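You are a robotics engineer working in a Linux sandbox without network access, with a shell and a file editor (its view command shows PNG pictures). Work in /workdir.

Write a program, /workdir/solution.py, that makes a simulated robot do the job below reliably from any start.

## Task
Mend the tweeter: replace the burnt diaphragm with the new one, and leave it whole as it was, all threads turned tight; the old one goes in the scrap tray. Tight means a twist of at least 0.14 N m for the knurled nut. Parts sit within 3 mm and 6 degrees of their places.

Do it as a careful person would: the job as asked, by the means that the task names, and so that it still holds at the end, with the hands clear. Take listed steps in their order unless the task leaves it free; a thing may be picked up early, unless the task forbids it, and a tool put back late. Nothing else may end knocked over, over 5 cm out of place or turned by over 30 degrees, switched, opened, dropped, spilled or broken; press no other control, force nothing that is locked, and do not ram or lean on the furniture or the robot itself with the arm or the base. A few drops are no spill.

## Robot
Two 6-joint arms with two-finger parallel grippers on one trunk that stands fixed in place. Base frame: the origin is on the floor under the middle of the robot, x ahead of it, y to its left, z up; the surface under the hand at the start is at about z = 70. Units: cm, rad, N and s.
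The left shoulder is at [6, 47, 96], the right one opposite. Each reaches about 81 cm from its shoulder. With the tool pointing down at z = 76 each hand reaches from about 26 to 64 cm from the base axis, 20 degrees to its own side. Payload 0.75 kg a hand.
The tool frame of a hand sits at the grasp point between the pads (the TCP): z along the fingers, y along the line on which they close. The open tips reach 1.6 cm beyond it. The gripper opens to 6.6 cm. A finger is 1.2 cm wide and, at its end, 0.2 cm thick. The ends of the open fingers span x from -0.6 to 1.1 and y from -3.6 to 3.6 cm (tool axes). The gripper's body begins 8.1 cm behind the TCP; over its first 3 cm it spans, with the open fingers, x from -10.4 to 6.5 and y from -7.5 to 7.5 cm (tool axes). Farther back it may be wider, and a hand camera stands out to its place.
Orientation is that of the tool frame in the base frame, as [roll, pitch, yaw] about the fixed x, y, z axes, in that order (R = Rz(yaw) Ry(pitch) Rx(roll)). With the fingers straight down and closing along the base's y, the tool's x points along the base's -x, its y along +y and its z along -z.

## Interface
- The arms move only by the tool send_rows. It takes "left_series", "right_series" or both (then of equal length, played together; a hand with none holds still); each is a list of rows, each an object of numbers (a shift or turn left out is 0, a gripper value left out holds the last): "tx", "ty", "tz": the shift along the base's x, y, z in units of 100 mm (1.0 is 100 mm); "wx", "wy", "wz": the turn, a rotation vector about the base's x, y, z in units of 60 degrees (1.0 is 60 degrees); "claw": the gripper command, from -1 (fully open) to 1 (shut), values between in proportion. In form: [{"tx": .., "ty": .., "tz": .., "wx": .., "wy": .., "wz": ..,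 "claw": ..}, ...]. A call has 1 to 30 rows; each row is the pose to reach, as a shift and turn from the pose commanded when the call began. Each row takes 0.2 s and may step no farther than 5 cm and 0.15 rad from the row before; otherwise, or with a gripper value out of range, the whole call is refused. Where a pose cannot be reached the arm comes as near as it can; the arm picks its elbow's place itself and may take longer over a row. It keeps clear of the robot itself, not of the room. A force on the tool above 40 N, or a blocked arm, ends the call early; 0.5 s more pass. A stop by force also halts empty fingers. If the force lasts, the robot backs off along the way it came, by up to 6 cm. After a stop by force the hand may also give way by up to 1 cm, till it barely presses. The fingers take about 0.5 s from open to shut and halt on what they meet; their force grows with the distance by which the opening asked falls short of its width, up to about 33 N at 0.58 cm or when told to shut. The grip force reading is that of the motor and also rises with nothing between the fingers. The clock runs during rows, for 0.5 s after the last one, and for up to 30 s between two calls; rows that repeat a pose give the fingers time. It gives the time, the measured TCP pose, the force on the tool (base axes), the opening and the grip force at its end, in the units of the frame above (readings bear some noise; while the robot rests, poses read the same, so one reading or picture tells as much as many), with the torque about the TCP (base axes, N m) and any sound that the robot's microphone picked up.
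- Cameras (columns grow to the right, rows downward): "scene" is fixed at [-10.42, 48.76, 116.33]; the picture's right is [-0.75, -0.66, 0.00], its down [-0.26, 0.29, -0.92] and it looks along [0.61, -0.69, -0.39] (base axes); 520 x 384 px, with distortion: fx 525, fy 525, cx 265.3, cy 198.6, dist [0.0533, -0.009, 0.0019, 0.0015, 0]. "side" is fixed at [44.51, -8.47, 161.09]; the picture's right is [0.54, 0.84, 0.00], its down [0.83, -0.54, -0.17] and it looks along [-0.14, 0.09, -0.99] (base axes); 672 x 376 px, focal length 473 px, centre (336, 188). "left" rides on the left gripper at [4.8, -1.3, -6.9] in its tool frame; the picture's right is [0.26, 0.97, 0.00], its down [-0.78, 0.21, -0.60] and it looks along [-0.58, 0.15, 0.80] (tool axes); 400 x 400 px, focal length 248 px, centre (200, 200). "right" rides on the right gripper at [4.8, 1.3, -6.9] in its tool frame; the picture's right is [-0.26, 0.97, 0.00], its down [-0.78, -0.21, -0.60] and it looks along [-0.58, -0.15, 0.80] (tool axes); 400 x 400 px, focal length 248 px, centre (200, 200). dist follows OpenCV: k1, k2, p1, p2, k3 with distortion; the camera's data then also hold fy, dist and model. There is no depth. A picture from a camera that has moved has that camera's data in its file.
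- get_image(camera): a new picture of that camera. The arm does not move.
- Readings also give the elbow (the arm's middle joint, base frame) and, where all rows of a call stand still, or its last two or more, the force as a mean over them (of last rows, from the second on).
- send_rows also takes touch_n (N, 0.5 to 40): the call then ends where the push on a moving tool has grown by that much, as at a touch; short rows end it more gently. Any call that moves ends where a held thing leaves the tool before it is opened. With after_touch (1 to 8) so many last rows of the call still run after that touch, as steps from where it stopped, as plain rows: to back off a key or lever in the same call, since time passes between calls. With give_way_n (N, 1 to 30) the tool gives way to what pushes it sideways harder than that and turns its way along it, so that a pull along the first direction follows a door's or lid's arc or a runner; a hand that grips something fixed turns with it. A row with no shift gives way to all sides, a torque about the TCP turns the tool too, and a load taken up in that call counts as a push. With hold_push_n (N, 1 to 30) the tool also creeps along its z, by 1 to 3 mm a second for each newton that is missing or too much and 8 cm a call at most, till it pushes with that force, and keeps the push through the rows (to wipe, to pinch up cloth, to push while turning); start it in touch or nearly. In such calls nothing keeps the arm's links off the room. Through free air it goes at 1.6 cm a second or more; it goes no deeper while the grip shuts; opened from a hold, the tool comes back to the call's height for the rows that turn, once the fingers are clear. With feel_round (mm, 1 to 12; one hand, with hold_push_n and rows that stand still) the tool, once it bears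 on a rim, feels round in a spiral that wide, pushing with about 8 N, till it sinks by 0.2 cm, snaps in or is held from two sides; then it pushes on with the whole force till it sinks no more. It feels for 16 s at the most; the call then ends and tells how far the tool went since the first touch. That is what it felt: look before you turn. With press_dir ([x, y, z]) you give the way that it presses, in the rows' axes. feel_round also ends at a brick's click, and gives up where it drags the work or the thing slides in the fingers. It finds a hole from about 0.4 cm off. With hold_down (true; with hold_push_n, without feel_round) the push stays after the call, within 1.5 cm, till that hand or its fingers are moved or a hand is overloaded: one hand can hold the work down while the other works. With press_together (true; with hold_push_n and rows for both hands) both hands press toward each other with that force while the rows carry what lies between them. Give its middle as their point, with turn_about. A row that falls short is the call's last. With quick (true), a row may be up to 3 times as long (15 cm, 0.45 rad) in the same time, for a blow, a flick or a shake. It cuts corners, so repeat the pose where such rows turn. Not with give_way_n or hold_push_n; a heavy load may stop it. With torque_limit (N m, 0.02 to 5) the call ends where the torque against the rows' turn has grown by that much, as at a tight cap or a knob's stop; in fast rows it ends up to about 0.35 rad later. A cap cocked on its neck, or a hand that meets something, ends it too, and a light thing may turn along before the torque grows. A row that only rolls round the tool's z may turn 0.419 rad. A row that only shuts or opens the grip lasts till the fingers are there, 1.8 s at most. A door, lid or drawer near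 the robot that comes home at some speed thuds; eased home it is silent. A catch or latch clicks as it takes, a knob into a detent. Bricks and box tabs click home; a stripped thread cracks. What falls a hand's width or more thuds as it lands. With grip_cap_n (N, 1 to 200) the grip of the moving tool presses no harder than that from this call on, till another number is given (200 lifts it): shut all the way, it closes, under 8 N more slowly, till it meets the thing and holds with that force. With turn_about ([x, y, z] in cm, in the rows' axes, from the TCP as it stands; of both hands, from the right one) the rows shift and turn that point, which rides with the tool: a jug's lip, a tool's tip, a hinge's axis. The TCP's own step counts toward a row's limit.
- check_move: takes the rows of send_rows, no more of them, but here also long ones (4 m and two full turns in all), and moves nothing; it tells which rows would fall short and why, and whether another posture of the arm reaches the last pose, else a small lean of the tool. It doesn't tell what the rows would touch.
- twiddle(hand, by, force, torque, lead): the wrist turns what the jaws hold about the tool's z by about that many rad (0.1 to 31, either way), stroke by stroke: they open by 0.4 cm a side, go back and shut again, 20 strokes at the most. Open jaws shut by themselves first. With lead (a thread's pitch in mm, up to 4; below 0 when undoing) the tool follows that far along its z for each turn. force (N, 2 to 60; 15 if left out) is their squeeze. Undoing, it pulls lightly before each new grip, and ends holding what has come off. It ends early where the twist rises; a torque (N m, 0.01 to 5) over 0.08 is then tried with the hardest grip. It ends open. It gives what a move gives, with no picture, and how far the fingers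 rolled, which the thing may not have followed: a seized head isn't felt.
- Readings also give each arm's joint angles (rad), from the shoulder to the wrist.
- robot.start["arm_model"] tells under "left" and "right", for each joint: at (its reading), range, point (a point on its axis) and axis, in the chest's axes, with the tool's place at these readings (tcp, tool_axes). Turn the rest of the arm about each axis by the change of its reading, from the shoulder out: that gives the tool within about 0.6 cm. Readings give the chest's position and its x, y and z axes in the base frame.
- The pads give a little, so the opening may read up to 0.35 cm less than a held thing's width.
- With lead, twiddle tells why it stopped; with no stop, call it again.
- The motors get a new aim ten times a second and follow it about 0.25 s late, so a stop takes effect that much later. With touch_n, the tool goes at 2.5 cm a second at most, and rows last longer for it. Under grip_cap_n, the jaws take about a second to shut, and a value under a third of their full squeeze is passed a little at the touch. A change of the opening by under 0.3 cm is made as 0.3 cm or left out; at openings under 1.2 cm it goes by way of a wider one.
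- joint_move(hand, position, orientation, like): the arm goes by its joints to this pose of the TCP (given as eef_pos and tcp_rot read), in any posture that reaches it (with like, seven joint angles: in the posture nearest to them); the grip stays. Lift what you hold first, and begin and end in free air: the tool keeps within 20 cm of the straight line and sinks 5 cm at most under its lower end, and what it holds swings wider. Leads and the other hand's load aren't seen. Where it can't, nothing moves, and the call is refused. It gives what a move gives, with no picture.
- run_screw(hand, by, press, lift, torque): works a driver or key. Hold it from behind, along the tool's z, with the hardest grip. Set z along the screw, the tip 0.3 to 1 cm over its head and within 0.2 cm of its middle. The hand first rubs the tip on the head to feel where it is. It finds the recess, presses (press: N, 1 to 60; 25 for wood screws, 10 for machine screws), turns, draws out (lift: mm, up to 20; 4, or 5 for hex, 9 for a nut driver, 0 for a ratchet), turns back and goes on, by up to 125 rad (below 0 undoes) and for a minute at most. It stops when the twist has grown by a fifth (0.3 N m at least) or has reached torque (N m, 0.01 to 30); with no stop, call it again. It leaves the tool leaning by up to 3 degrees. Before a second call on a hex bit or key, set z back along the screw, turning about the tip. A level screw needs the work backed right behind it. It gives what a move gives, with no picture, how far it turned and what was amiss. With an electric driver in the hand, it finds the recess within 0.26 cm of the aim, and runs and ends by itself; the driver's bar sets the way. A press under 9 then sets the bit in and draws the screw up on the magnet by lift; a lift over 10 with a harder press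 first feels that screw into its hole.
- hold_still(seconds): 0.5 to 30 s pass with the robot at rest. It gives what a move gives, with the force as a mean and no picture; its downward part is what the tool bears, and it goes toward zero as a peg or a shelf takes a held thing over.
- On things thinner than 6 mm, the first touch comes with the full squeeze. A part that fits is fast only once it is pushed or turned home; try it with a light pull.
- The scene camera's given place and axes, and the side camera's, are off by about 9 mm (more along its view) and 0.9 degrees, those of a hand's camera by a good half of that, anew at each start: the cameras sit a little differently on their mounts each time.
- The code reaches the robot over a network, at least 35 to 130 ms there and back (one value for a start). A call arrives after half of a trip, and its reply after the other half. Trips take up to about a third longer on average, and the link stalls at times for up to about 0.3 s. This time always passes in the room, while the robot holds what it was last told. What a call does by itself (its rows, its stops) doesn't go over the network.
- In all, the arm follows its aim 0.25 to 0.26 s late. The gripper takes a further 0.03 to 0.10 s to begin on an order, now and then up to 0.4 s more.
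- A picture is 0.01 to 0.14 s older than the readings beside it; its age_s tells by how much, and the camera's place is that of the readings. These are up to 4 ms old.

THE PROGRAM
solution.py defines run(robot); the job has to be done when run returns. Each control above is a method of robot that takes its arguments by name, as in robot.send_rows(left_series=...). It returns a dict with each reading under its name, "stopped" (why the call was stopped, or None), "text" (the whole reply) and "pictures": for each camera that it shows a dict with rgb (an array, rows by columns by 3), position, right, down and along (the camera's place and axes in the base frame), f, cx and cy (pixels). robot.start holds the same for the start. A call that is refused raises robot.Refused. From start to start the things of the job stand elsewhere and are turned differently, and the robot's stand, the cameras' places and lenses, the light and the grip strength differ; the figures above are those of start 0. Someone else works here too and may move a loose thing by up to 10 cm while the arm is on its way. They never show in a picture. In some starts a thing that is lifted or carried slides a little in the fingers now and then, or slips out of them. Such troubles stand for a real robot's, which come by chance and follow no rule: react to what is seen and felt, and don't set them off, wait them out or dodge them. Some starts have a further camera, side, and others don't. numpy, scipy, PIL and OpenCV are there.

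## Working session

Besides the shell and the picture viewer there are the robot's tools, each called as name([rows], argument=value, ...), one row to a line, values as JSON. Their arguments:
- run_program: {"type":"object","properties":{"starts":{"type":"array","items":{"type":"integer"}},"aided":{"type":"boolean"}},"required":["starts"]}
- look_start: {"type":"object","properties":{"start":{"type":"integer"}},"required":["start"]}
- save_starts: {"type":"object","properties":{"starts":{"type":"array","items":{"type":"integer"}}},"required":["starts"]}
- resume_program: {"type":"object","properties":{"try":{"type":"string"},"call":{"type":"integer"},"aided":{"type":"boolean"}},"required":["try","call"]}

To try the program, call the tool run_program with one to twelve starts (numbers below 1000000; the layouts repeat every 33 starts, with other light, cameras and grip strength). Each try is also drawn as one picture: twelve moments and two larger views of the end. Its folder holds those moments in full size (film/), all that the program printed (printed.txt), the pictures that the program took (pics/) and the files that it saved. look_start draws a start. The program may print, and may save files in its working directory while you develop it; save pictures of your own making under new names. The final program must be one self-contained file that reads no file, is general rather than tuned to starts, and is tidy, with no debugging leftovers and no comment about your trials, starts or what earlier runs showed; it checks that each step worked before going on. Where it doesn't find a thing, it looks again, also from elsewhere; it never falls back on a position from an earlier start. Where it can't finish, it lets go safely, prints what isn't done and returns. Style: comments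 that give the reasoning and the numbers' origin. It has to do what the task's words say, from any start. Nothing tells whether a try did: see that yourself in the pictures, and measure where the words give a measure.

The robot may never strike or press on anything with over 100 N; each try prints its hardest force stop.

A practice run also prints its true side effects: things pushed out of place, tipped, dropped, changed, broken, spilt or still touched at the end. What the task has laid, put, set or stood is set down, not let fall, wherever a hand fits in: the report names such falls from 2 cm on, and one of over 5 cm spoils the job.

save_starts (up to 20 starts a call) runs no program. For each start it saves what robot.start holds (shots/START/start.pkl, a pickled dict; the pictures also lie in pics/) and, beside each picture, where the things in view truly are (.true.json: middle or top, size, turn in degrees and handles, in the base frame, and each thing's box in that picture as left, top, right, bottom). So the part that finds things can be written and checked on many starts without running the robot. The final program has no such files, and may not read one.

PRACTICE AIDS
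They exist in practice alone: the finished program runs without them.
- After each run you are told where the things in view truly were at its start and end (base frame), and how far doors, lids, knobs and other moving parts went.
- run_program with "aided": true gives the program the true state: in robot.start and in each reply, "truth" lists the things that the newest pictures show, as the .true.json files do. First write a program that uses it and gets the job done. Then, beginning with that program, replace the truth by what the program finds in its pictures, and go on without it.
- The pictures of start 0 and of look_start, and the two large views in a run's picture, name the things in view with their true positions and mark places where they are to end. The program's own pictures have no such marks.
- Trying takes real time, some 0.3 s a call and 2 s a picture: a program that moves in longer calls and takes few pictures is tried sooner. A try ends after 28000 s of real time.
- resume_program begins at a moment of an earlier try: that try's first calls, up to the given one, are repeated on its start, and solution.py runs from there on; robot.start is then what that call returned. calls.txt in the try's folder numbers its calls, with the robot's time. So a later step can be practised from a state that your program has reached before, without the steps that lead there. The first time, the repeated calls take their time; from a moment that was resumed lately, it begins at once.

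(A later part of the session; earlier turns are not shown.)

```bash
cd /workdir && cat src/d_arm.py
```

```text
# ---------------------------------------------------------------- an arm

FULL_WIDTH = 6.6
LEAST_SLACK = 0.7      # cm short of full stretch, which leaves the elbow bent by 0.3 rad
SHOULDER, WRIST, ROLL = 1, [3, 4, 5], 5


def claw_for(width):
    return float(np.clip(1 - 2 * width / FULL_WIDTH, -1, 1))


class Arm:
    """One arm, moved by the true pose of its tool in the room.

    The readings are off by a steady error in each joint. Those errors, the robot's place
    in the room and the camera's seat on its mount are the state of a Kalman filter that
    each picture of the magnet improves. Friction leaves each joint a dead band; it is fed
    forward, and what is left is learned from the readings.
    """

    def __init__(self, robot, side):
        self.robot, self.side = robot, side
        self.sign = 1 if side == "left" else -1
        self.chain = Chain(robot.start, side)
        self.read(robot.start)
        self.command = self.chain.forward(self.q)
        self.aim = self.q.copy()
        # Joint errors, base shift and yaw, twist of the camera, lean of the arm's mount.
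        self.state = np.zeros(18)
        self.covariance = np.diag(np.r_[[0.035] * 6, 1.5, 1.5, 1.0, 0.06, [0.007] * 3, [0.4] * 3, 0.01, 0.01] ** 2)
        self.last_seen = self.q.copy()
        self.learned, self.kick = np.zeros((2, 6)), np.full(6, 0.005)
        s = -self.sign
        axes = np.array([[-0.256 * s, 0.967, 0], [-0.778, -0.207 * s, -0.597], [-0.578, -0.153 * s, 0.802]])
        self.nominal_mount = pose((4.8, 1.3 * s, -6.9), Rotation.from_matrix(axes.T).as_matrix())

    # ---- where the tool is

    def read(self, reply):
        self.reply = reply
        seen = pose(reply[self.side + "_eef_pos"],
                    Rotation.from_euler("xyz", reply[self.side + "_tcp_rot"]).as_matrix())
        # The pose is read more finely than the joints, which come in steps of 1.8 mrad.
        self.q = self.chain.inverse(seen, np.array(reply[self.side + "_joint angles"])[self.chain.used])
        self.width = float(reply[self.side + "_gripper_width"])

    def base(self, state=None):
        state = self.state if state is None else state
        return flat(*state[6:10]) @ turned(np.eye(4), (*state[16:], 0), self.chain.shoulder)

    def origin(self):
        """Where the robot stands in the room."""
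        return self.state[6:9]

    def mount(self, state=None):
        state = self.state if state is None else state
        return twist(state[10:16]) @ self.nominal_mount

    def tool(self, state=None):
        state = self.state if state is None else state
        return self.base(state) @ self.chain.forward(self.q + state[:6])

    def camera(self, state=None):
        return self.tool(state) @ self.mount(state)

    def joints_for(self, T, near=None):
        near = self.q if near is None else near
        return self.chain.inverse(inv(self.base()) @ T, near + self.state[:6]) - self.state[:6]

    def slack(self, T):
        """How much farther the wrist could stretch at a pose, or at each of many."""
        wrist = T[..., :3, 3] - self.chain.hand * T[..., :3, 2]
        return self.chain.span - np.linalg.norm(wrist - apply(self.base(), self.chain.shoulder), axis=-1)

    def roll_for(self, T):
        """How far the wrist is rolled, clockwise, at upright poses: it makes up the difference
        between the arm's heading and the tool's."""
        out = T[..., :2, 3] - apply(self.base(), self.chain.shoulder)[:2]
        return wrap(np.arctan2(out[..., 1], out[..., 0]) - np.arctan2(-T[..., 0, 1], T[..., 1, 1]))

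    def within_reach(self, T, pivot=None):
        """Leans a pose, about its fingertips or a pivot, till the elbow stays a little bent."""
        pivot = apply(T, (0, 0, TIP)) if pivot is None else pivot
        axis = np.cross(pivot - apply(self.base(), self.chain.shoulder), UP)
        for _ in range(200):
            if self.slack(T) > LEAST_SLACK:
                break
            T = turned(T, 0.003 * axis / np.linalg.norm(axis), pivot)
        return T

    def jacobian(self, point):
        """How the joints turn the tool and shift one of its points, in the room."""
        T, J = self.chain.forward(self.q + self.state[:6], True)
        J[3:] += np.cross(J[:3].T, T[:3, :3] @ point).T
        R = self.base()[:3, :3]
        return np.vstack([R @ J[:3], R @ J[3:]])

    # ---- seeing

    def picture(self):
        picture = Picture(self.robot.get_image(camera=self.side)["pictures"][self.side])
        picture.camera = self.camera()
        return picture

    def own_solids(self):
        return [apply(inv(self.mount()), solid) for solid in finger_solids(self.width)]

    def absorb(self, predict, fit_with, noise):
        """One step of the filter. predict gives a thing's pose in the camera's frame from a
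        state; fit_with fits it to the picture from that pose and its covariance."""
        prior = predict(self.state)
        H = np.array([untwist(inv(prior) @ predict(self.state + 1e-5 * e)) / 1e-5 for e in np.eye(len(self.state))]).T
        S = H @ self.covariance @ H.T + noise
        fit = fit_with(prior, S)
        if fit is not None:
            gain = self.covariance @ H.T @ np.linalg.inv(S)
            self.state = self.state + gain @ untwist(inv(prior) @ fit.pose)
            self.covariance = self.covariance - gain @ (S - fit.covariance) @ gain.T
        return fit

    def see_fingers(self, picture):
        """Finds the camera's seat from the outlines of the fingers."""
        table = finger_edges(self.width)

        def fit_with(prior, S):
            fits = [picture.fit(lambda eye: table, prior, S, start=start, reaches=reaches)
                    for start, reaches in (
                        (None, (4, 3, 2, 2)), (None, (25, 18, 12, 8, 5, 3, 2, 2)),
                        (picture.search(lambda eye: table, [prior], None, 30), (12, 8, 5, 3, 2, 2)))]
            best = max(fits, key=lambda fit: fit.share)
            return best if best.share > 0.7 else None

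        return self.absorb(lambda state: inv(self.mount(state)), fit_with, spread(2e-4, 0.003))

    def doubt_magnet(self):
        """Work on the tweeter may shift it by 1 mm and turn it by a degree between its cleats."""
        swing = 0.015 * np.array([-self.state[7], self.state[6], 0, 1])
        self.covariance[6:10, 6:10] += np.outer(swing, swing) + np.diag([0.08, 0.08, 0, 0]) ** 2

    def see_magnet(self, picture, solids):
        """Corrects the arm's place from the magnet's edges; solids (room) may hide them."""
        # The links sag a little differently in each posture.
        moved = min(np.abs(self.q - self.last_seen)[:5].max(), 0.5)
        self.covariance[:6, :6] += np.eye(6) * (0.0003 + 0.004 * moved) ** 2

        def hidden_at(T):
            return picture.mask(self.own_solids() + [apply(T, solid) for solid in solids])

        def fit_with(prior, S):
            J = picture.trace(magnet_edges, prior, None)[3]
            if len(J) < 20:
                return None
            doubt = float(np.sqrt(np.einsum("pi,ij,pj->p", J, S, J).max()))
            start = prior
            if doubt > 2.5:
                starts = [prior @ flat(0, 0, z, yaw) for z in (0, -0.8, 0.8, -1.6, 1.6)
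                          for yaw in (0, -0.04, 0.04, -0.08, 0.08)][:25 if doubt > 6 else 1]
                start = picture.search(magnet_edges, starts, picture.mask(self.own_solids()),
                                       2 * int(min(1.5 * doubt, 25)))
                start = picture.fit(magnet_edges, prior, S, hidden_at(start), start, (8, 6, 4)).pose
            fit = picture.fit(magnet_edges, prior, S, hidden_at(start), start, (4, 3, 2, 2))
            return fit if fit.share > 0.75 and fit.count >= 20 else None

        # The read pose itself scatters by about 0.25 mm and 0.5 mrad.
        fit = self.absorb(lambda state: inv(self.camera(state)), fit_with, spread(5e-4, 0.025))
        if fit is not None:
            self.last_seen = self.q.copy()
            picture.camera = inv(fit.pose)
        return fit

    # ---- moving

    def band(self, q):
        """By how much each joint's command must lead it to turn it backward and forward.
        Measured with test moves; the shoulder's grows with the weight that it carries."""
        reach = np.linalg.norm((self.chain.forward(q)[:3, 3] - self.chain.shoulder)[:2])
        middle = np.array([0.5, -0.55 * reach, -4, 1, -1, 0])
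        half = np.array([2.5, 9 + 0.245 * reach, 8, 3, 4, 3])
        return np.array([middle - half, middle + half]) / 1000 + self.learned

    def send(self, rows, end, **options):
        """Sends rows that end at a commanded pose. A stop leaves the command at a pose that
        no reading tells, so it is then set anew, to where the arm rests."""
        self.read(self.robot.send_rows(**{self.side + "_series": rows}, **options))
        self.command = end
        if not self.reply["stopped"]:
            return True
        self.reset_command(self.chain.forward(self.q + self.band(self.q).mean(axis=0)))
        return False

    def play(self, aims, claw=None, **options):
        """Sends joint aims as rows, adding rows where a step would be too long."""
        poses, last = [], self.command
        for aim in aims:
            T = self.chain.forward(aim)
            step = untwist(inv(last) @ T)
            count = max(1, int(np.ceil(max(np.linalg.norm(step[:3]) / 0.145, np.linalg.norm(step[3:]) / 4.8))))
            poses += [between(last, T, k / count) for k in range(1, count + 1)]
            last = T
        for first in range(0, len(poses), 30):
            rows = []
            for T in poses[first:first + 30]:
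                shift = (T[:3, 3] - self.command[:3, 3]) / 10
                spin = turn_vector(T[:3, :3] @ self.command[:3, :3].T) / (np.pi / 3)
                row = dict(zip(("tx", "ty", "tz", "wx", "wy", "wz"), map(float, np.r_[shift, spin])))
                if claw is not None:
                    row["claw"] = float(claw)
                rows.append(row)
            if not self.send(rows, T, **options):
                return False
        self.aim = np.array(aims[-1])
        return True

    def roll(self, *steps, pace=0.41, **options):
        """Works the wrist's roll and the jaws alone. Each step is an angle to roll to
        (clockwise from above, by pace a row) and an opening that the jaws take first."""
        rows, first = [], self.chain.clockwise * self.aim[ROLL]
        angle = first
        for goal, width in steps:
            for at in np.linspace(angle, goal, int(np.ceil(abs(goal - angle) / pace)) + 1):
                spin = self.command[:3, 2] * (at - first) / (np.pi / 3)
                rows.append(dict(zip(("wx", "wy", "wz", "claw"), map(float, np.r_[spin, claw_for(width)]))))
            angle = goal
        self.aim[ROLL] = self.chain.clockwise * angle
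        return self.send(rows, self.command @ pose(R=turn(UP * (angle - first))), **options)

    def rolled(self):
        return self.chain.clockwise * self.q[ROLL]

    def twist_felt(self):
        """The torque that resists a clockwise roll."""
        return -float(self.chain.forward(self.q)[:3, 2] @ self.reply[self.side + "_wrist_torque"])

    def reset_command(self, T):
        """Goes to a pose of the base frame by joint_move, which leaves the command known."""
        like = np.zeros(7)
        self.aim = self.chain.inverse(T, self.q)
        like[self.chain.used] = self.aim
        self.read(self.robot.joint_move(hand=self.side, position=T[:3, 3].tolist(), like=like.tolist(),
                                        orientation=Rotation.from_matrix(T[:3, :3]).as_euler("xyz").tolist()))
        self.command = T

    def follow(self, path, claw=None, free=True):
        """Leads the joints along a path, each from the side of its band that it goes to."""
        before = self.q.copy()
        points = np.array([before] + list(path))
        way, aims = np.zeros(6), []
        for k in range(1, len(points)):
            # A joint turns round only for more than its stick-slip of some 2 mrad.
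            ahead = points[min(k + 2, len(points) - 1)] - points[k - 1]
            way = np.where(np.abs(ahead) > 0.002, np.sign(ahead), way)
            band = self.band(points[k])
            aims.append(points[k] + band.mean(axis=0) + way * (band[1] - band[0]) / 2)
        if not self.play(aims + aims[-1:], claw):
            return False
        if free:
            for j in np.flatnonzero(way):
                miss = points[-1, j] - self.q[j]
                if way[j] * (self.q[j] - before[j]) > 0.003 or way[j] * miss > 0.003:
                    self.learned[int(way[j] > 0), j] += 0.5 * np.clip(miss, -0.015, 0.015)
                    self.learned[int(way[j] < 0), j] += 0.2 * np.clip(miss, -0.015, 0.015)
            self.learned = np.clip(self.learned, -0.025, 0.025)
        return True

    def route(self, goals, speed):
        """Joint angles along straight lines through these poses, by speed cm a row."""
        path, start, q = [], self.tool(), self.q
        for goal in map(self.within_reach, goals):
            end = q
            for share in (0.5, 1):
                end = self.joints_for(between(start, goal, share), end)
            detour = np.eye(6)[ROLL] * (wrap(end[ROLL]) - end[ROLL])
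            count = int(np.ceil(max(np.linalg.norm(goal[:3, 3] - start[:3, 3]) / speed,
                                    np.abs(end + detour - q).max() / 0.13, 1)))
            for share in np.arange(1, count + 1) / count:
                q = self.joints_for(self.within_reach(between(start, goal, share)), q)
                path.append(q + share * detour)
            # A repeated row keeps the lagging arm from cutting the corner.
            path.append(path[-1])
            start, q = goal, path[-1]
        return path[:-1]

    def sweep(self, start, goal):
        """Poses, about 1 cm or 0.15 rad apart, that the tool passes between two."""
        rolls = self.roll_for(np.array([start, goal]))
        detour = rolls[1] - rolls[0] - wrap(rolls[1] - rolls[0])
        count = int(max(np.linalg.norm((goal - start)[:3, 3]), abs(rolls[1] - rolls[0]) / 0.15)) + 2
        return [between(start, goal, share) @ flat(0, 0, 0, share * detour) for share in np.linspace(0, 1, count)]

    def move(self, *goals, speed=2.5, claw=None, free=True):
        return self.follow(self.route(goals, speed), claw, free)

    def nudge(self, change):
        """Turns joints by a few mrad. A short kick breaks the static friction; after it each
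        command rests in the middle of its band, where the joint doesn't creep."""
        band = self.band(self.q)
        half = (band[1] - band[0]) / 2
        goal, way = self.q + change, np.sign(change)
        rest = goal + band.mean(axis=0)
        self.play([rest + way * (half + self.kick), rest + way * half * 0.6])
        self.kick = np.clip(self.kick + 0.6 * way * (goal - self.q), -0.003, 0.012)

    def miss(self, goal, point, landing):
        """The turn and shift that a point of the tool lacks. With a landing height it is
        judged where the shoulder alone would bring it down to that height."""
        T = self.tool()
        at, wanted = apply(T, point), apply(goal, point)
        if landing is not None:
            arc = self.jacobian(point)[3:, SHOULDER]
            at[:2] += arc[:2] / arc[2] * (landing - at[2])
        return np.r_[turn_vector(goal[:3, :3] @ T[:3, :3].T), wanted - at]

    def settle(self, goal, point=(0, 0, TIP), side=0.07, height=0.15, yaw=0.03, landing=None, tries=16):
        """Brings a point of the tool to its place at goal, within these bounds. The whole arm
        comes to some mm; the wrist, whose friction is least, does the rest."""
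        point = np.array(point, float)
        goal = self.within_reach(goal, apply(goal, point))
        for _ in range(tries):
            miss = self.miss(goal, point, landing)
            off = np.linalg.norm(miss[3:5])
            if abs(miss[5]) > height or np.linalg.norm(miss[:2]) > 0.03 or off > 0.45:
                aside = self.miss(goal, point, None)[3:] - miss[3:]
                self.move(shifted(goal, -aside), speed=0.8)
            elif off > side or abs(miss[2]) > yaw:
                J = self.jacobian(point)[[2, 3, 4]][:, WRIST]
                change = np.zeros(6)
                change[WRIST] = np.linalg.solve(J, miss[[2, 3, 4]])
                least = np.array([0.6 * side / self.chain.hand] * 2 + [0.6 * yaw])
                change[WRIST] *= np.abs(change[WRIST]) > least
                self.nudge(change)
            else:
                return True
        return False

    def sink(self, depth, point=(0, 0, TIP)):
        """Lowers the tool by the shoulder alone, along an arc that miss() foresees."""
        band = self.band(self.q)
        change = -depth / self.jacobian(np.array(point, float))[5, SHOULDER]
        first = self.q + band.mean(axis=0)
        first[SHOULDER] = self.q[SHOULDER] + band[1, SHOULDER]
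        count = max(2, int(depth / 0.2))
        self.play([first + np.eye(6)[SHOULDER] * change * min(k / count, 1) for k in range(count + 2)])

    def rest(self, width=None):
        """Takes all push off the joints, so that the arm stays where it is; may set the opening."""
        rest = self.q + self.band(self.q).mean(axis=0)
        self.play([rest] * (1 if width is None else 3), None if width is None else claw_for(width))

    def land(self, goal):
        """Lowers what is held till it bears: the soft arm then stays above its aim, and
        pushes with some 15 N for each cm."""
        for depth in (0.25, 0.5, 0.75):
            self.move(raised(goal, -depth), speed=0.3, free=False)
            if self.tool()[2, 3] > goal[2, 3] - depth + 0.22:
                return
```

```bash
cd /workdir && cat src/e_room.py
```

```text
# ---------------------------------------------------------------- the things and the room

class Kind:
    """The shape of a thing, with its frame in the middle of its foot, and how it is held."""

    def __init__(self, half, corner, height, edges, colour, dome=0.0, hold=0.0):
        self.half, self.corner, self.height = np.array(half), corner, height
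        self.edges, self.colour, self.top = edges, colour, height + dome
        self.round = half[0] == half[1]
        self.outline = rounded(half, corner, 0.5)[0] if not self.round else circle(corner, 16)[0]
        self.solids = [prism(self.outline, 0.0, height)]
        self.foot = lifted(np.r_[self.outline, 0.5 * self.outline[::3], [(0, 0)]], 0.0)
        if dome:
            self.solids.append(np.r_[lifted(circle(1.9, 12)[0], height), lifted(circle(0.9, 12)[0], self.top)])
        self.hold = hold                    # the fingertips' height above its foot
        self.width = 2 * half[0]
        self.opening = self.width + 1.15    # the arm comes down within 3 mm of its aim

    def grasps(self):
        """Tool poses in its frame, with a cost for each. A flat part is held across its
        width, its middle at the middle of the pads; a lean about the line on which they close
        gains reach and leaves them flat on its sides."""
        tips = UP * self.hold
        if self.round:
            return [(downward(tips + UP * TIP, yaw), 0.0) for yaw in np.arange(12) * np.pi / 6]
        return [(turned(downward(tips + UP * TIP, yaw) @ pose((-0.3, 0, 0)), (lean, 0, 0), tips), 15 * abs(lean))
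                for yaw in (np.pi / 2, -np.pi / 2) for lean in (0, 0.08, -0.08, 0.16, -0.16)]


NUT = Kind((NUT_RADIUS, NUT_RADIUS), NUT_RADIUS, NUT_HEIGHT, nut_edges, like_brass, hold=0.35)
COVER = Kind(PART_HALF, PART_CORNER, COVER_HEIGHT, cover_edges, like_black, hold=0.45)
NEW = Kind(PART_HALF, PART_CORNER, FLANGE, diaphragm_edges, like_red, dome=0.8, hold=0.2)
BURNT = Kind(PART_HALF, PART_CORNER, FLANGE, diaphragm_edges, like_brown, dome=0.8, hold=0.2)
TRAY = Kind(TRAY_HALF, TRAY_CORNER, TRAY_HEIGHT, tray_edges, like_yellow)

STUDS, ASIDE, IN_TRAY, HELD = "on the studs", "aside", "in the tray", "in the hand"


class Thing:
    def __init__(self, name, kind, seat=None, place=ASIDE):
        self.name, self.kind, self.seat, self.place = name, kind, seat, place
        self.rest = seat if place == STUDS else None    # its pose when no hand has it
        self.arm = self.grip = None                     # else the arm, and its pose in the tool

    @property
    def pose(self):
        return self.arm.tool() @ self.grip if self.place == HELD else self.rest

    def lies(self, T, place):
        self.rest, self.place, self.arm, self.grip = T, place, None, None


class Room:
    """What stands where, and what follows from that for seeing and for moving."""

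    def __init__(self):
        self.tray = Thing("scrap tray", TRAY)
        self.new = Thing("new diaphragm", NEW, flat(0, 0, STEEL_TOP))
        self.burnt = Thing("burnt diaphragm", BURNT, flat(0, 0, STEEL_TOP), STUDS)
        self.cover = Thing("cover", COVER, flat(0, 0, STEEL_TOP + FLANGE), STUDS)
        self.nuts = [Thing(name, NUT, flat(0, y, STEEL_TOP + FLANGE + COVER_HEIGHT), STUDS)
                     for name, y in (("right nut", -STUD_Y), ("left nut", STUD_Y))]
        self.things = [self.tray, self.new, self.burnt, self.cover] + self.nuts

    def known(self, skip=()):
        return [thing for thing in self.things if thing.pose is not None and thing not in skip]

    def solids(self, skip=(), above=-np.inf, magnet=True):
        """Convex pieces of all that reaches above a height, and so may hide what lies there."""
        solids = [prism(circle(STUD_RADIUS + 0.05, 8, (0, y))[0], STEEL_TOP, STUD_TOP) for y in (-STUD_Y, STUD_Y)]
        if magnet:
            solids.append(prism(circle(MAGNET_RADIUS, 24)[0], PLATE_TOP, STEEL_TOP))
        solids += [apply(thing.pose, solid) for thing in self.known(skip) for solid in thing.kind.solids]
        return [np.c_[solid[:, :2], np.maximum(solid[:, 2], above)] for solid in solids
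                if solid[:, 2].max() > above + 0.2]

    def gap(self, points, base, skip=(), tweeter=True):
        """The least distance from each set of points to anything in the room."""
        x, z = points[..., 0], points[..., 2]
        gap = (LEAFLET_FOOT + LEAFLET_LEAN * z - x) / np.hypot(1, LEAFLET_LEAN) - 0.5
        # The robot's own platform ends at x = 18.4 and z = 83.5 of its frame.
        gap = np.minimum(gap, np.maximum(x - base[0] - 18.4, z - base[2] - 83.5) - 0.5)
        boxes = [(thing.pose, thing.kind.half, thing.kind.corner, thing.kind.top)
                 for thing in self.known(skip) if thing.place != HELD and (tweeter or thing.place != STUDS)]
        if tweeter:
            boxes += [(np.eye(4), (CLEAT_HALF, CLEAT_HALF), 2.5, CLEAT_TOP),
                      (np.eye(4), (MAGNET_RADIUS, MAGNET_RADIUS), MAGNET_RADIUS, STEEL_TOP),
                      (np.eye(4), (STUD_RADIUS, STUD_Y + STUD_RADIUS), 0.0, STUD_TOP)]
        for T, half, corner, top in boxes:
            local = apply(inv(T), points)
            gap = np.minimum(gap, np.maximum(outside(local, half, corner), local[..., 2] - top))
        return gap.min(axis=-1)

    def strain(self, arm, thing, poses, place):
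        """A cost for holding a thing at each pose with each of its grasps: infinite where the
        arm can't, else rising as its reach, its wrist's range or the room runs short."""
        grasps, costs = zip(*thing.kind.grasps())
        tools = np.asarray(poses)[None] @ np.array(grasps)[:, None]
        slack = arm.slack(tools)
        points = hand_points(thing.kind.opening) @ tools[..., :3, :3].swapaxes(-1, -2) + tools[..., None, :3, 3]
        gap = self.gap(points, arm.origin(), [thing, self.tray] if place == IN_TRAY else [thing], place != STUDS)
        roll = np.abs(arm.roll_for(tools))
        cost = (np.array(costs)[:, None] + 0.8 * np.maximum(3 - slack, 0) ** 2 + 4 * np.maximum(1.2 - gap, 0) ** 2
                + 0.1 * roll ** 2)
        # A lean of 2 degrees, which any grasp bears, gains the last 0.7 cm.
        return np.where((slack > LEAST_SLACK - 0.7) & (gap > 0.0) & (roll < 2.85), cost, np.inf)

    def free_spots(self, thing, base):
        """Poses on the bare board, and a cost for each: near the tweeter is best, with room
        for fingers round the neighbours."""
        yaws = [0.0] if thing.kind.round else np.arange(12) * np.pi / 6
        poses = np.array([flat(x, y, 0, yaw) for x in np.arange(BOARD_FRONT, LEAFLET_FOOT, 0.8)
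                          for y in np.arange(-BOARD_SIDE, BOARD_SIDE, 1.0) for yaw in yaws])
        points = thing.kind.foot @ poses[:, :3, :3].swapaxes(1, 2) + poses[:, None, :3, 3]
        rim = np.minimum(points[..., 0] - BOARD_FRONT, BOARD_SIDE - np.abs(points[..., 1])).min(axis=1)
        gap = self.gap(points, base, [thing])
        cost = 0.1 * np.linalg.norm(poses[:, :2, 3], axis=1) + np.maximum(2.5 - gap, 0) ** 2 + np.maximum(1.5 - rim, 0) ** 2
        free = (gap > 0.85) & (rim > 0.3)
        return poses[free], cost[free]

    def targets(self, thing, place):
        """The poses that a thing may take in the tray or on the studs."""
        if place == IN_TRAY:
            return [self.tray.pose @ flat(0, 0, TRAY_FLOOR, yaw) for yaw in np.arange(4) * np.pi / 2]
        # The cover goes back the way round that it was; the diaphragm's ends are alike.
        turns = 12 if thing.kind.round else 1 if thing is self.cover else 2
        return [thing.seat @ flat(0, 0, 0, yaw) for yaw in np.arange(turns) * 2 * np.pi / turns]

    def plan(self, arms, thing, place):
        """The arm, grasp, target and kind of place for a thing's next move. Where no arm
        reaches both ends well, it is first laid on a spot that both arms reach."""
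        def strains(poses, at):
            return np.array([self.strain(arm, thing, poses, at) for arm in arms])

        relay = 3.0
        taking = strains([thing.pose], thing.place)
        final = STUDS if place == ASIDE else place
        targets = self.targets(thing, final)
        ending = strains(targets, final)
        ways = [] if place == ASIDE else [(taking + ending, targets, final)]
        if place == ASIDE or ways[0][0].min() > relay:
            spots, cost = self.free_spots(thing, arms[0].origin())
            if len(spots):
                there = strains(spots, ASIDE)
                onward = (there + ending.min(axis=2, keepdims=True)).min(axis=(0, 1))
                if place == ASIDE and min(arm.slack(downward(UP * 6, 0)) for arm in arms) < 2:
                    # One arm barely reaches the tweeter: keep the strip that both reach free.
                    shared = np.min([arm.slack(spots @ downward(UP * 2, 0)) for arm in arms], axis=0)
                    cost = cost + 1.5 * np.clip(shared + 4, 0, 4)
                ways.append((taking + there + onward + cost + relay, spots, ASIDE))
        total, poses, at = min(ways, key=lambda way: way[0].min(), default=(np.array(np.inf), None, None))
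        if not np.isfinite(total.min()):
            raise Trouble(f"no hand can bring the {thing.name} {place}")
        a, g, p = np.unravel_index(total.argmin(), total.shape)
        return arms[a], thing.kind.grasps()[g][0], poses[p], at
```

```bash
cd /workdir && cat src/f_job.py
```

```text
# ---------------------------------------------------------------- the job

STROKE = 2.85          # rad to either side; the wrist's range is 3.05
NUT_FREE = 0.45        # cm that a nut climbs, in about six turns, before it comes off
SHUT = 0.0
TIGHT = 0.14           # N m, from the task
TIGHT_ENOUGH = 0.23    # as read: the wrist's friction and the noise each make up to 0.03 of it


class Job:
    def __init__(self, robot):
        self.robot = robot
        self.arms = [Arm(robot, "right"), Arm(robot, "left")]
        self.room = Room()
        self.working = None

    # ---- seeing

    def look(self, arm):
        picture = arm.picture()
        # From low down and far aside the magnet shows only as a corner, which misleads.
        x, y, z = arm.tool()[:3, 3]
        picture.magnet = arm.see_magnet(picture, self.room.solids(magnet=False)) if np.hypot(x, y) < z + 2 else None
        return picture

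    def hidden(self, arm, picture, thing, height):
        skip = [thing, self.room.tray] if thing.place == IN_TRAY else [thing]
        solids = [apply(inv(picture.camera), solid) for solid in self.room.solids(skip, height)]
        return picture.mask(arm.own_solids() + solids)

    def measure(self, arm, picture, thing, expected, doubt, turns=(0.0,), span=0.0):
        """Fits a thing near an expected pose; gives its pose in the room, or None."""
        kind = thing.kind
        prior = inv(picture.camera) @ expected
        if prior[2, 3] < 3:
            return None
        hidden = self.hidden(arm, picture, thing, expected[2, 3] + kind.height)
        fits = [picture.fit(kind.edges, prior, doubt, hidden, None, (5, 4, 3, 2, 2))]
        if span and fits[0].share < 0.8:
            start = picture.search(kind.edges, [prior @ flat(0, 0, 0, yaw) for yaw in turns], hidden,
                                   2 * int(span * picture.f / prior[2, 3] / 2 + 1))
            fits.append(picture.fit(kind.edges, prior, doubt, hidden, start, (6, 4, 3, 2, 2)))
        fit = max(fits, key=lambda fit: fit.share * fit.count)
        if fit.share < 0.5 or fit.count < 0.3 * len(kind.edges(inv(prior)[:3, 3])):
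            return None
        return picture.camera @ fit.pose

    def see_lying(self, arm, picture, thing):
        """Measures a thing that lies about where it was last seen. Its height is measured too,
        since the arm knows its own only to some 3 mm away from the magnet."""
        doubt = spread((0.01, 0.01, 0.002 if thing.kind.round else 0.2), (1, 1, 0.2))
        T = self.measure(arm, picture, thing, thing.pose, doubt, (0.0,) if thing.kind.round else (0, 0.12, -0.12), 1.2)
        if T is None:
            raise Lost(f"the {thing.name} is not where it was")
        thing.rest = flat(*T[:3, 3], yaw_of(T))

    def feel_held(self, thing):
        if thing.arm.width < thing.kind.width - 0.7:
            raise Lost(f"the {thing.name} has slipped out of the fingers")

    def see_held(self, thing):
        """Measures how a thing sits in the fingers. They centre it; it may slide between them
        and swing about the line on which they close."""
        arm = thing.arm
        self.feel_held(thing)
        picture = self.look(arm)
        R = np.kron(np.eye(2), thing.grip[:3, :3])
        doubt = R.T @ spread((0.01, 0.05, 0.002 if thing.kind.round else 0.03), (0.3, 0.06, 0.15)) @ R
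        T = self.measure(arm, picture, thing, picture.camera @ inv(arm.mount()) @ thing.grip, doubt, span=0.8)
        if T is not None:
            thing.grip = arm.mount() @ inv(picture.camera) @ T
        return T is not None

    # ---- moving

    def home(self, arm):
        return downward((30, 30 * arm.sign, 97), 0)

    def take_turn(self, arm):
        """Only one hand is over the board at a time."""
        if self.working not in (None, arm):
            self.travel(self.working, self.working.base() @ self.home(self.working))
        self.working = arm

    def travel(self, arm, goal, width=None):
        """Goes to a pose by the lowest way that clears everything."""
        start, goal = arm.tool(), arm.within_reach(goal)
        points = hand_points(max(arm.width, width or 0))
        held = [thing for thing in self.room.things if thing.arm is arm]
        for thing in held:
            points = np.r_[points, apply(thing.grip, thing.kind.foot)]
        for height in np.arange(min(start[2, 3], goal[2, 3]), 32, 0.5):
            first, last = (arm.within_reach(raised(T, max(height - T[2, 3], 0))) for T in (start, goal))
            way = arm.sweep(first, last)
            if self.room.gap(np.array([apply(T, points) for T in way]), arm.origin()).min() > 0.8:
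                break
        goals = [T for T, other in ((first, start), (last, goal)) if T[2, 3] - other[2, 3] > 0.2] + [goal]
        arm.move(*goals, speed=1.5 if held else 3.5, claw=None if width is None else claw_for(width))
        for thing in held:
            self.feel_held(thing)

    def view(self, arm, point, height, yaw, width=None):
        """Looks at a point from a height above it."""
        self.take_turn(arm)
        point = np.array(point, float)
        # The fingers leave the upper half of the picture free; its middle looks 15 degrees ahead.
        T = downward(point + UP * height, yaw) @ pose((0.27 * (height + 6.9) - 4.8, 0, 0))
        self.travel(arm, arm.within_reach(T, point), width)
        return self.look(arm)

    # ---- taking and leaving things

    def approach(self, arm, thing, grasp):
        """Brings the open fingers round a thing, looking on the way. False if it has moved
        so far that the grasp must be planned anew."""
        self.take_turn(arm)
        planned = thing.pose
        clear = thing.kind.top - thing.kind.hold + 0.8 if thing.place != STUDS else STUD_TOP + 0.9 - thing.pose[2, 3] - thing.kind.hold
        for _ in range(3):
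            aimed = thing.pose
            self.travel(arm, raised(aimed @ grasp, clear), thing.kind.opening)
            picture = self.look(arm)
            if thing.place == STUDS:
                break
            self.see_lying(arm, picture, thing)
            if np.abs(untwist(inv(planned) @ thing.pose) * [0, 0, 5, 1, 1, 0]).max() > 1.0:
                return False
            if np.linalg.norm((thing.pose - aimed)[:2, 3]) < 0.4:
                break
        goal = thing.pose @ grasp
        arm.settle(raised(goal, clear), side=0.2, height=0.4, yaw=0.05)
        arm.move(goal, speed=0.8)
        arm.settle(goal, side=0.15, height=0.15, yaw=0.04)
        picture = self.look(arm)
        if thing.place != STUDS:
            self.see_lying(arm, picture, thing)
        arm.settle(thing.pose @ grasp, side=0.08 if thing.kind.round else 0.15, height=0.15, yaw=0.04)
        return True

    def grip(self, arm, thing):
        arm.rest(SHUT)
        if abs(arm.width - thing.kind.width + 0.15) > 0.35:
            arm.rest(thing.kind.opening)
            arm.move(raised(arm.tool(), 3))
            raise Lost(f"the fingers didn't close on the {thing.name}")

    def lift(self, arm, thing):
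        """Lifts what the fingers have closed on, straight up till it is clear."""
        clear = STUD_TOP + 0.8 - thing.pose[2, 3] if thing.place == STUDS else 1.2
        thing.grip = inv(arm.tool()) @ thing.pose
        thing.grip[1, 3] = 0
        thing.arm, thing.place = arm, HELD
        arm.move(raised(arm.tool(), clear), speed=0.4, free=False)
        self.see_held(thing)

    def wind_back(self, arm, nut, angle, climbed):
        """Opens, rolls the wrist back for a stroke and centres the fingers on a nut. The arm's
        command is left alone while it is near enough, for the joints creep after each new one."""
        arm.roll((angle, nut.kind.opening))
        tips = nut.seat[:3, 3] + UP * (0.45 + 0.8 * climbed)
        miss = tips - apply(arm.tool(), (0, 0, TIP))
        if abs(miss[2]) > 0.25 or np.linalg.norm(miss[:2]) > 0.25:
            arm.settle(downward(tips + UP * TIP, yaw_of(arm.tool())), side=0.12, height=0.18, yaw=1)
            arm.rest()

    def unscrew(self, arm, nut):
        """Turns a nut off its thread; a light pull after each late stroke tells when."""
        arm.rest()
        for stroke in range(16):
            climbed = min(0.07 * stroke, NUT_FREE)
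            self.wind_back(arm, nut, STROKE, climbed)
            arm.roll((STROKE, SHUT), (-STROKE, SHUT))
            if abs(arm.width - nut.kind.width) > 0.4:
                break
            if stroke >= 6:
                before = arm.tool()
                arm.move(raised(before, 0.5), free=False)
                risen = arm.tool()[2, 3] - before[2, 3]
                if risen > 0.25:
                    nut.rest = raised(nut.seat, NUT_FREE + risen)
                    return
                arm.rest()
        arm.rest(nut.kind.opening)
        raise Trouble(f"the {nut.name} doesn't come off")

    def release(self, thing, T, place):
        """Lets go, rises clear of the thing and sees that it lies as meant."""
        arm = thing.arm
        arm.rest(thing.kind.opening)
        thing.lies(T, place)
        clear = STUD_TOP + 0.9 - T[2, 3] if place == STUDS else 3.0 if place == IN_TRAY else thing.kind.top + 0.8
        arm.move(raised(arm.tool(), clear), speed=0.8)
        self.see_lying(arm, self.look(arm), thing)

    def set_down(self, thing, target, place):
        arm = thing.arm
        self.travel(arm, raised(target, 3.2 if place == IN_TRAY else 1.2) @ inv(thing.grip))
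        self.see_held(thing)
        goal = target @ inv(thing.grip)
        arm.settle(raised(goal, 0.7), side=0.3, height=0.3, yaw=0.05)
        arm.land(goal)
        self.feel_held(thing)
        self.release(thing, flat(*thing.pose[:2, 3], target[2, 3], yaw_of(thing.pose)), place)

    def onto_studs(self, thing, target):
        """Brings a part's holes over the studs and lowers it as far as it goes."""
        arm = thing.arm
        above = raised(target, STUD_TOP + 0.45 - target[2, 3])
        self.travel(arm, raised(above, 0.5) @ inv(thing.grip))
        for attempt in range(6):
            for side in (0.15, 0.045):
                self.see_held(thing)
                arm.settle(above @ inv(thing.grip), thing.grip[:3, 3], side, 0.2,
                           1 if thing.kind.round else 0.012, landing=STUD_TOP)
            self.see_held(thing)
            arm.settle(above @ inv(thing.grip), thing.grip[:3, 3], 0.045, 0.3,
                       1 if thing.kind.round else 0.012, landing=STUD_TOP)
            for _ in range(3):
                before = thing.pose[2, 3]
                arm.sink(before - STUD_TOP + 0.55, thing.grip[:3, 3])
                if thing.pose[2, 3] < STUD_TOP - 0.3 or thing.pose[2, 3] > before - 0.06:
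                    break
            self.see_held(thing)
            if thing.pose[2, 3] < STUD_TOP - 0.2 and tilt_of(thing.pose) < 0.08:
                break
            arm.move(raised(above, 0.3) @ inv(thing.grip), speed=0.4, free=False)
        else:
            raise Trouble(f"the {thing.name} doesn't go onto the studs")
        stop = raised(target, NUT_FREE if thing.kind.round else 0)
        arm.move(raised(stop, -0.25) @ inv(thing.grip), speed=0.25, free=False)
        self.see_held(thing)
        return thing.pose[2, 3] - stop[2, 3]

    def tighten(self, arm, nut):
        """Turns a nut in small steps and reads the twist after each. True once it is tight."""
        angle = min(arm.rolled(), STROKE - 1.2)
        self.wind_back(arm, nut, angle, 0.0)
        arm.roll((angle, SHUT))
        twists = []
        for step in range(1, 16):
            if not arm.roll((angle + 0.07 * step, SHUT)):
                break
            twists.append(arm.twist_felt())
            # Fingers that slip on the knurl soon walk off it: six steps beyond TIGHT must do.
            if np.mean(twists[-2:]) > TIGHT_ENOUGH or np.sum(np.array(twists) > TIGHT) > 6:
                break
        return len(twists) > 1 and np.mean(twists[-2:]) > TIGHT + 0.05

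    def screw_down(self, arm, nut):
        """Starts a nut that is held against its thread, runs it down and tightens it."""
        nut.lies(nut.seat, STUDS)
        for stroke in range(24):
            if stroke:
                self.wind_back(arm, nut, -STROKE, max(NUT_FREE - 0.07 * stroke, 0))
                arm.roll((-STROKE, SHUT))
            if abs(arm.width - nut.kind.width) > 0.4:
                raise Lost(f"the {nut.name} is not on its stud")
            if stroke in (1, 11, 12):
                # The first stroke may be too short to catch the thread; by the 11th it has missed.
                arm.move(raised(arm.tool(), -0.2), free=False)
            # The stop comes 0.25 s late, so the strokes slow down where the seat is due.
            ran = arm.roll((STROKE, SHUT), pace=0.41 if stroke < 6 else 0.25, torque_limit=0.1)
            if stroke in (0, 1, 11, 12) or not ran:
                arm.rest(nut.kind.opening)
            if not ran and self.tighten(arm, nut):
                return
        raise Trouble(f"the {nut.name} doesn't come tight")

    def bring(self, thing, place):
        """Takes a thing to a place, finding it again whenever it is lost."""
        for _ in range(10):
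            try:
                if thing.pose is None:
                    self.find(thing)
                arm, grasp, target, at = self.room.plan(self.arms, thing, place)
                if not self.approach(arm, thing, grasp):
                    continue
                if thing.kind.round and thing.place == STUDS:
                    self.unscrew(arm, thing)
                else:
                    self.grip(arm, thing)
                if thing.place == STUDS:
                    for each in self.arms:
                        each.doubt_magnet()
                self.lift(arm, thing)
                if thing.kind.round:
                    thing.grip = thing.grip @ flat(0, 0, 0, yaw_of(arm.tool() @ inv(grasp)) - yaw_of(thing.pose))
                if at != STUDS:
                    self.set_down(thing, target, at)
                elif thing.kind.round:
                    self.onto_studs(thing, target)
                    self.screw_down(arm, thing)
                    arm.rest(thing.kind.opening)
                    arm.move(raised(arm.tool(), 2.0))
                    self.look(arm)
                else:
                    self.onto_studs(thing, target)
                    self.release(thing, target, STUDS)
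                if at == place:
                    return
            except Lost as news:
                print(f"Looking again: {news}.")
                thing.lies(None, ASIDE)
        raise Trouble(f"the {thing.name} couldn't be brought {place}")

    def survey(self):
        for arm in self.arms:
            arm.reset_command(self.home(arm))
        for arm in self.arms:
            self.locate(arm)
            for height, yaw, width in ((14, 0.0, 3.3), (8, 1.2 * arm.sign, 6.6), (8, -0.9 * arm.sign, 5.9)):
                picture = self.view(arm, (0, 0, 4), height, yaw, width)
            picture = self.view(arm, (-2, 14 * arm.sign, 0), 22, 0.0)
        for thing in (self.room.tray, self.room.new):
            self.find(thing)

    def steps(self):
        room = self.room
        return [(nut, ASIDE) for nut in room.nuts] + [
            (room.cover, ASIDE), (room.burnt, IN_TRAY), (room.new, STUDS), (room.cover, STUDS)] + [
            (nut, STUDS) for nut in room.nuts]
```

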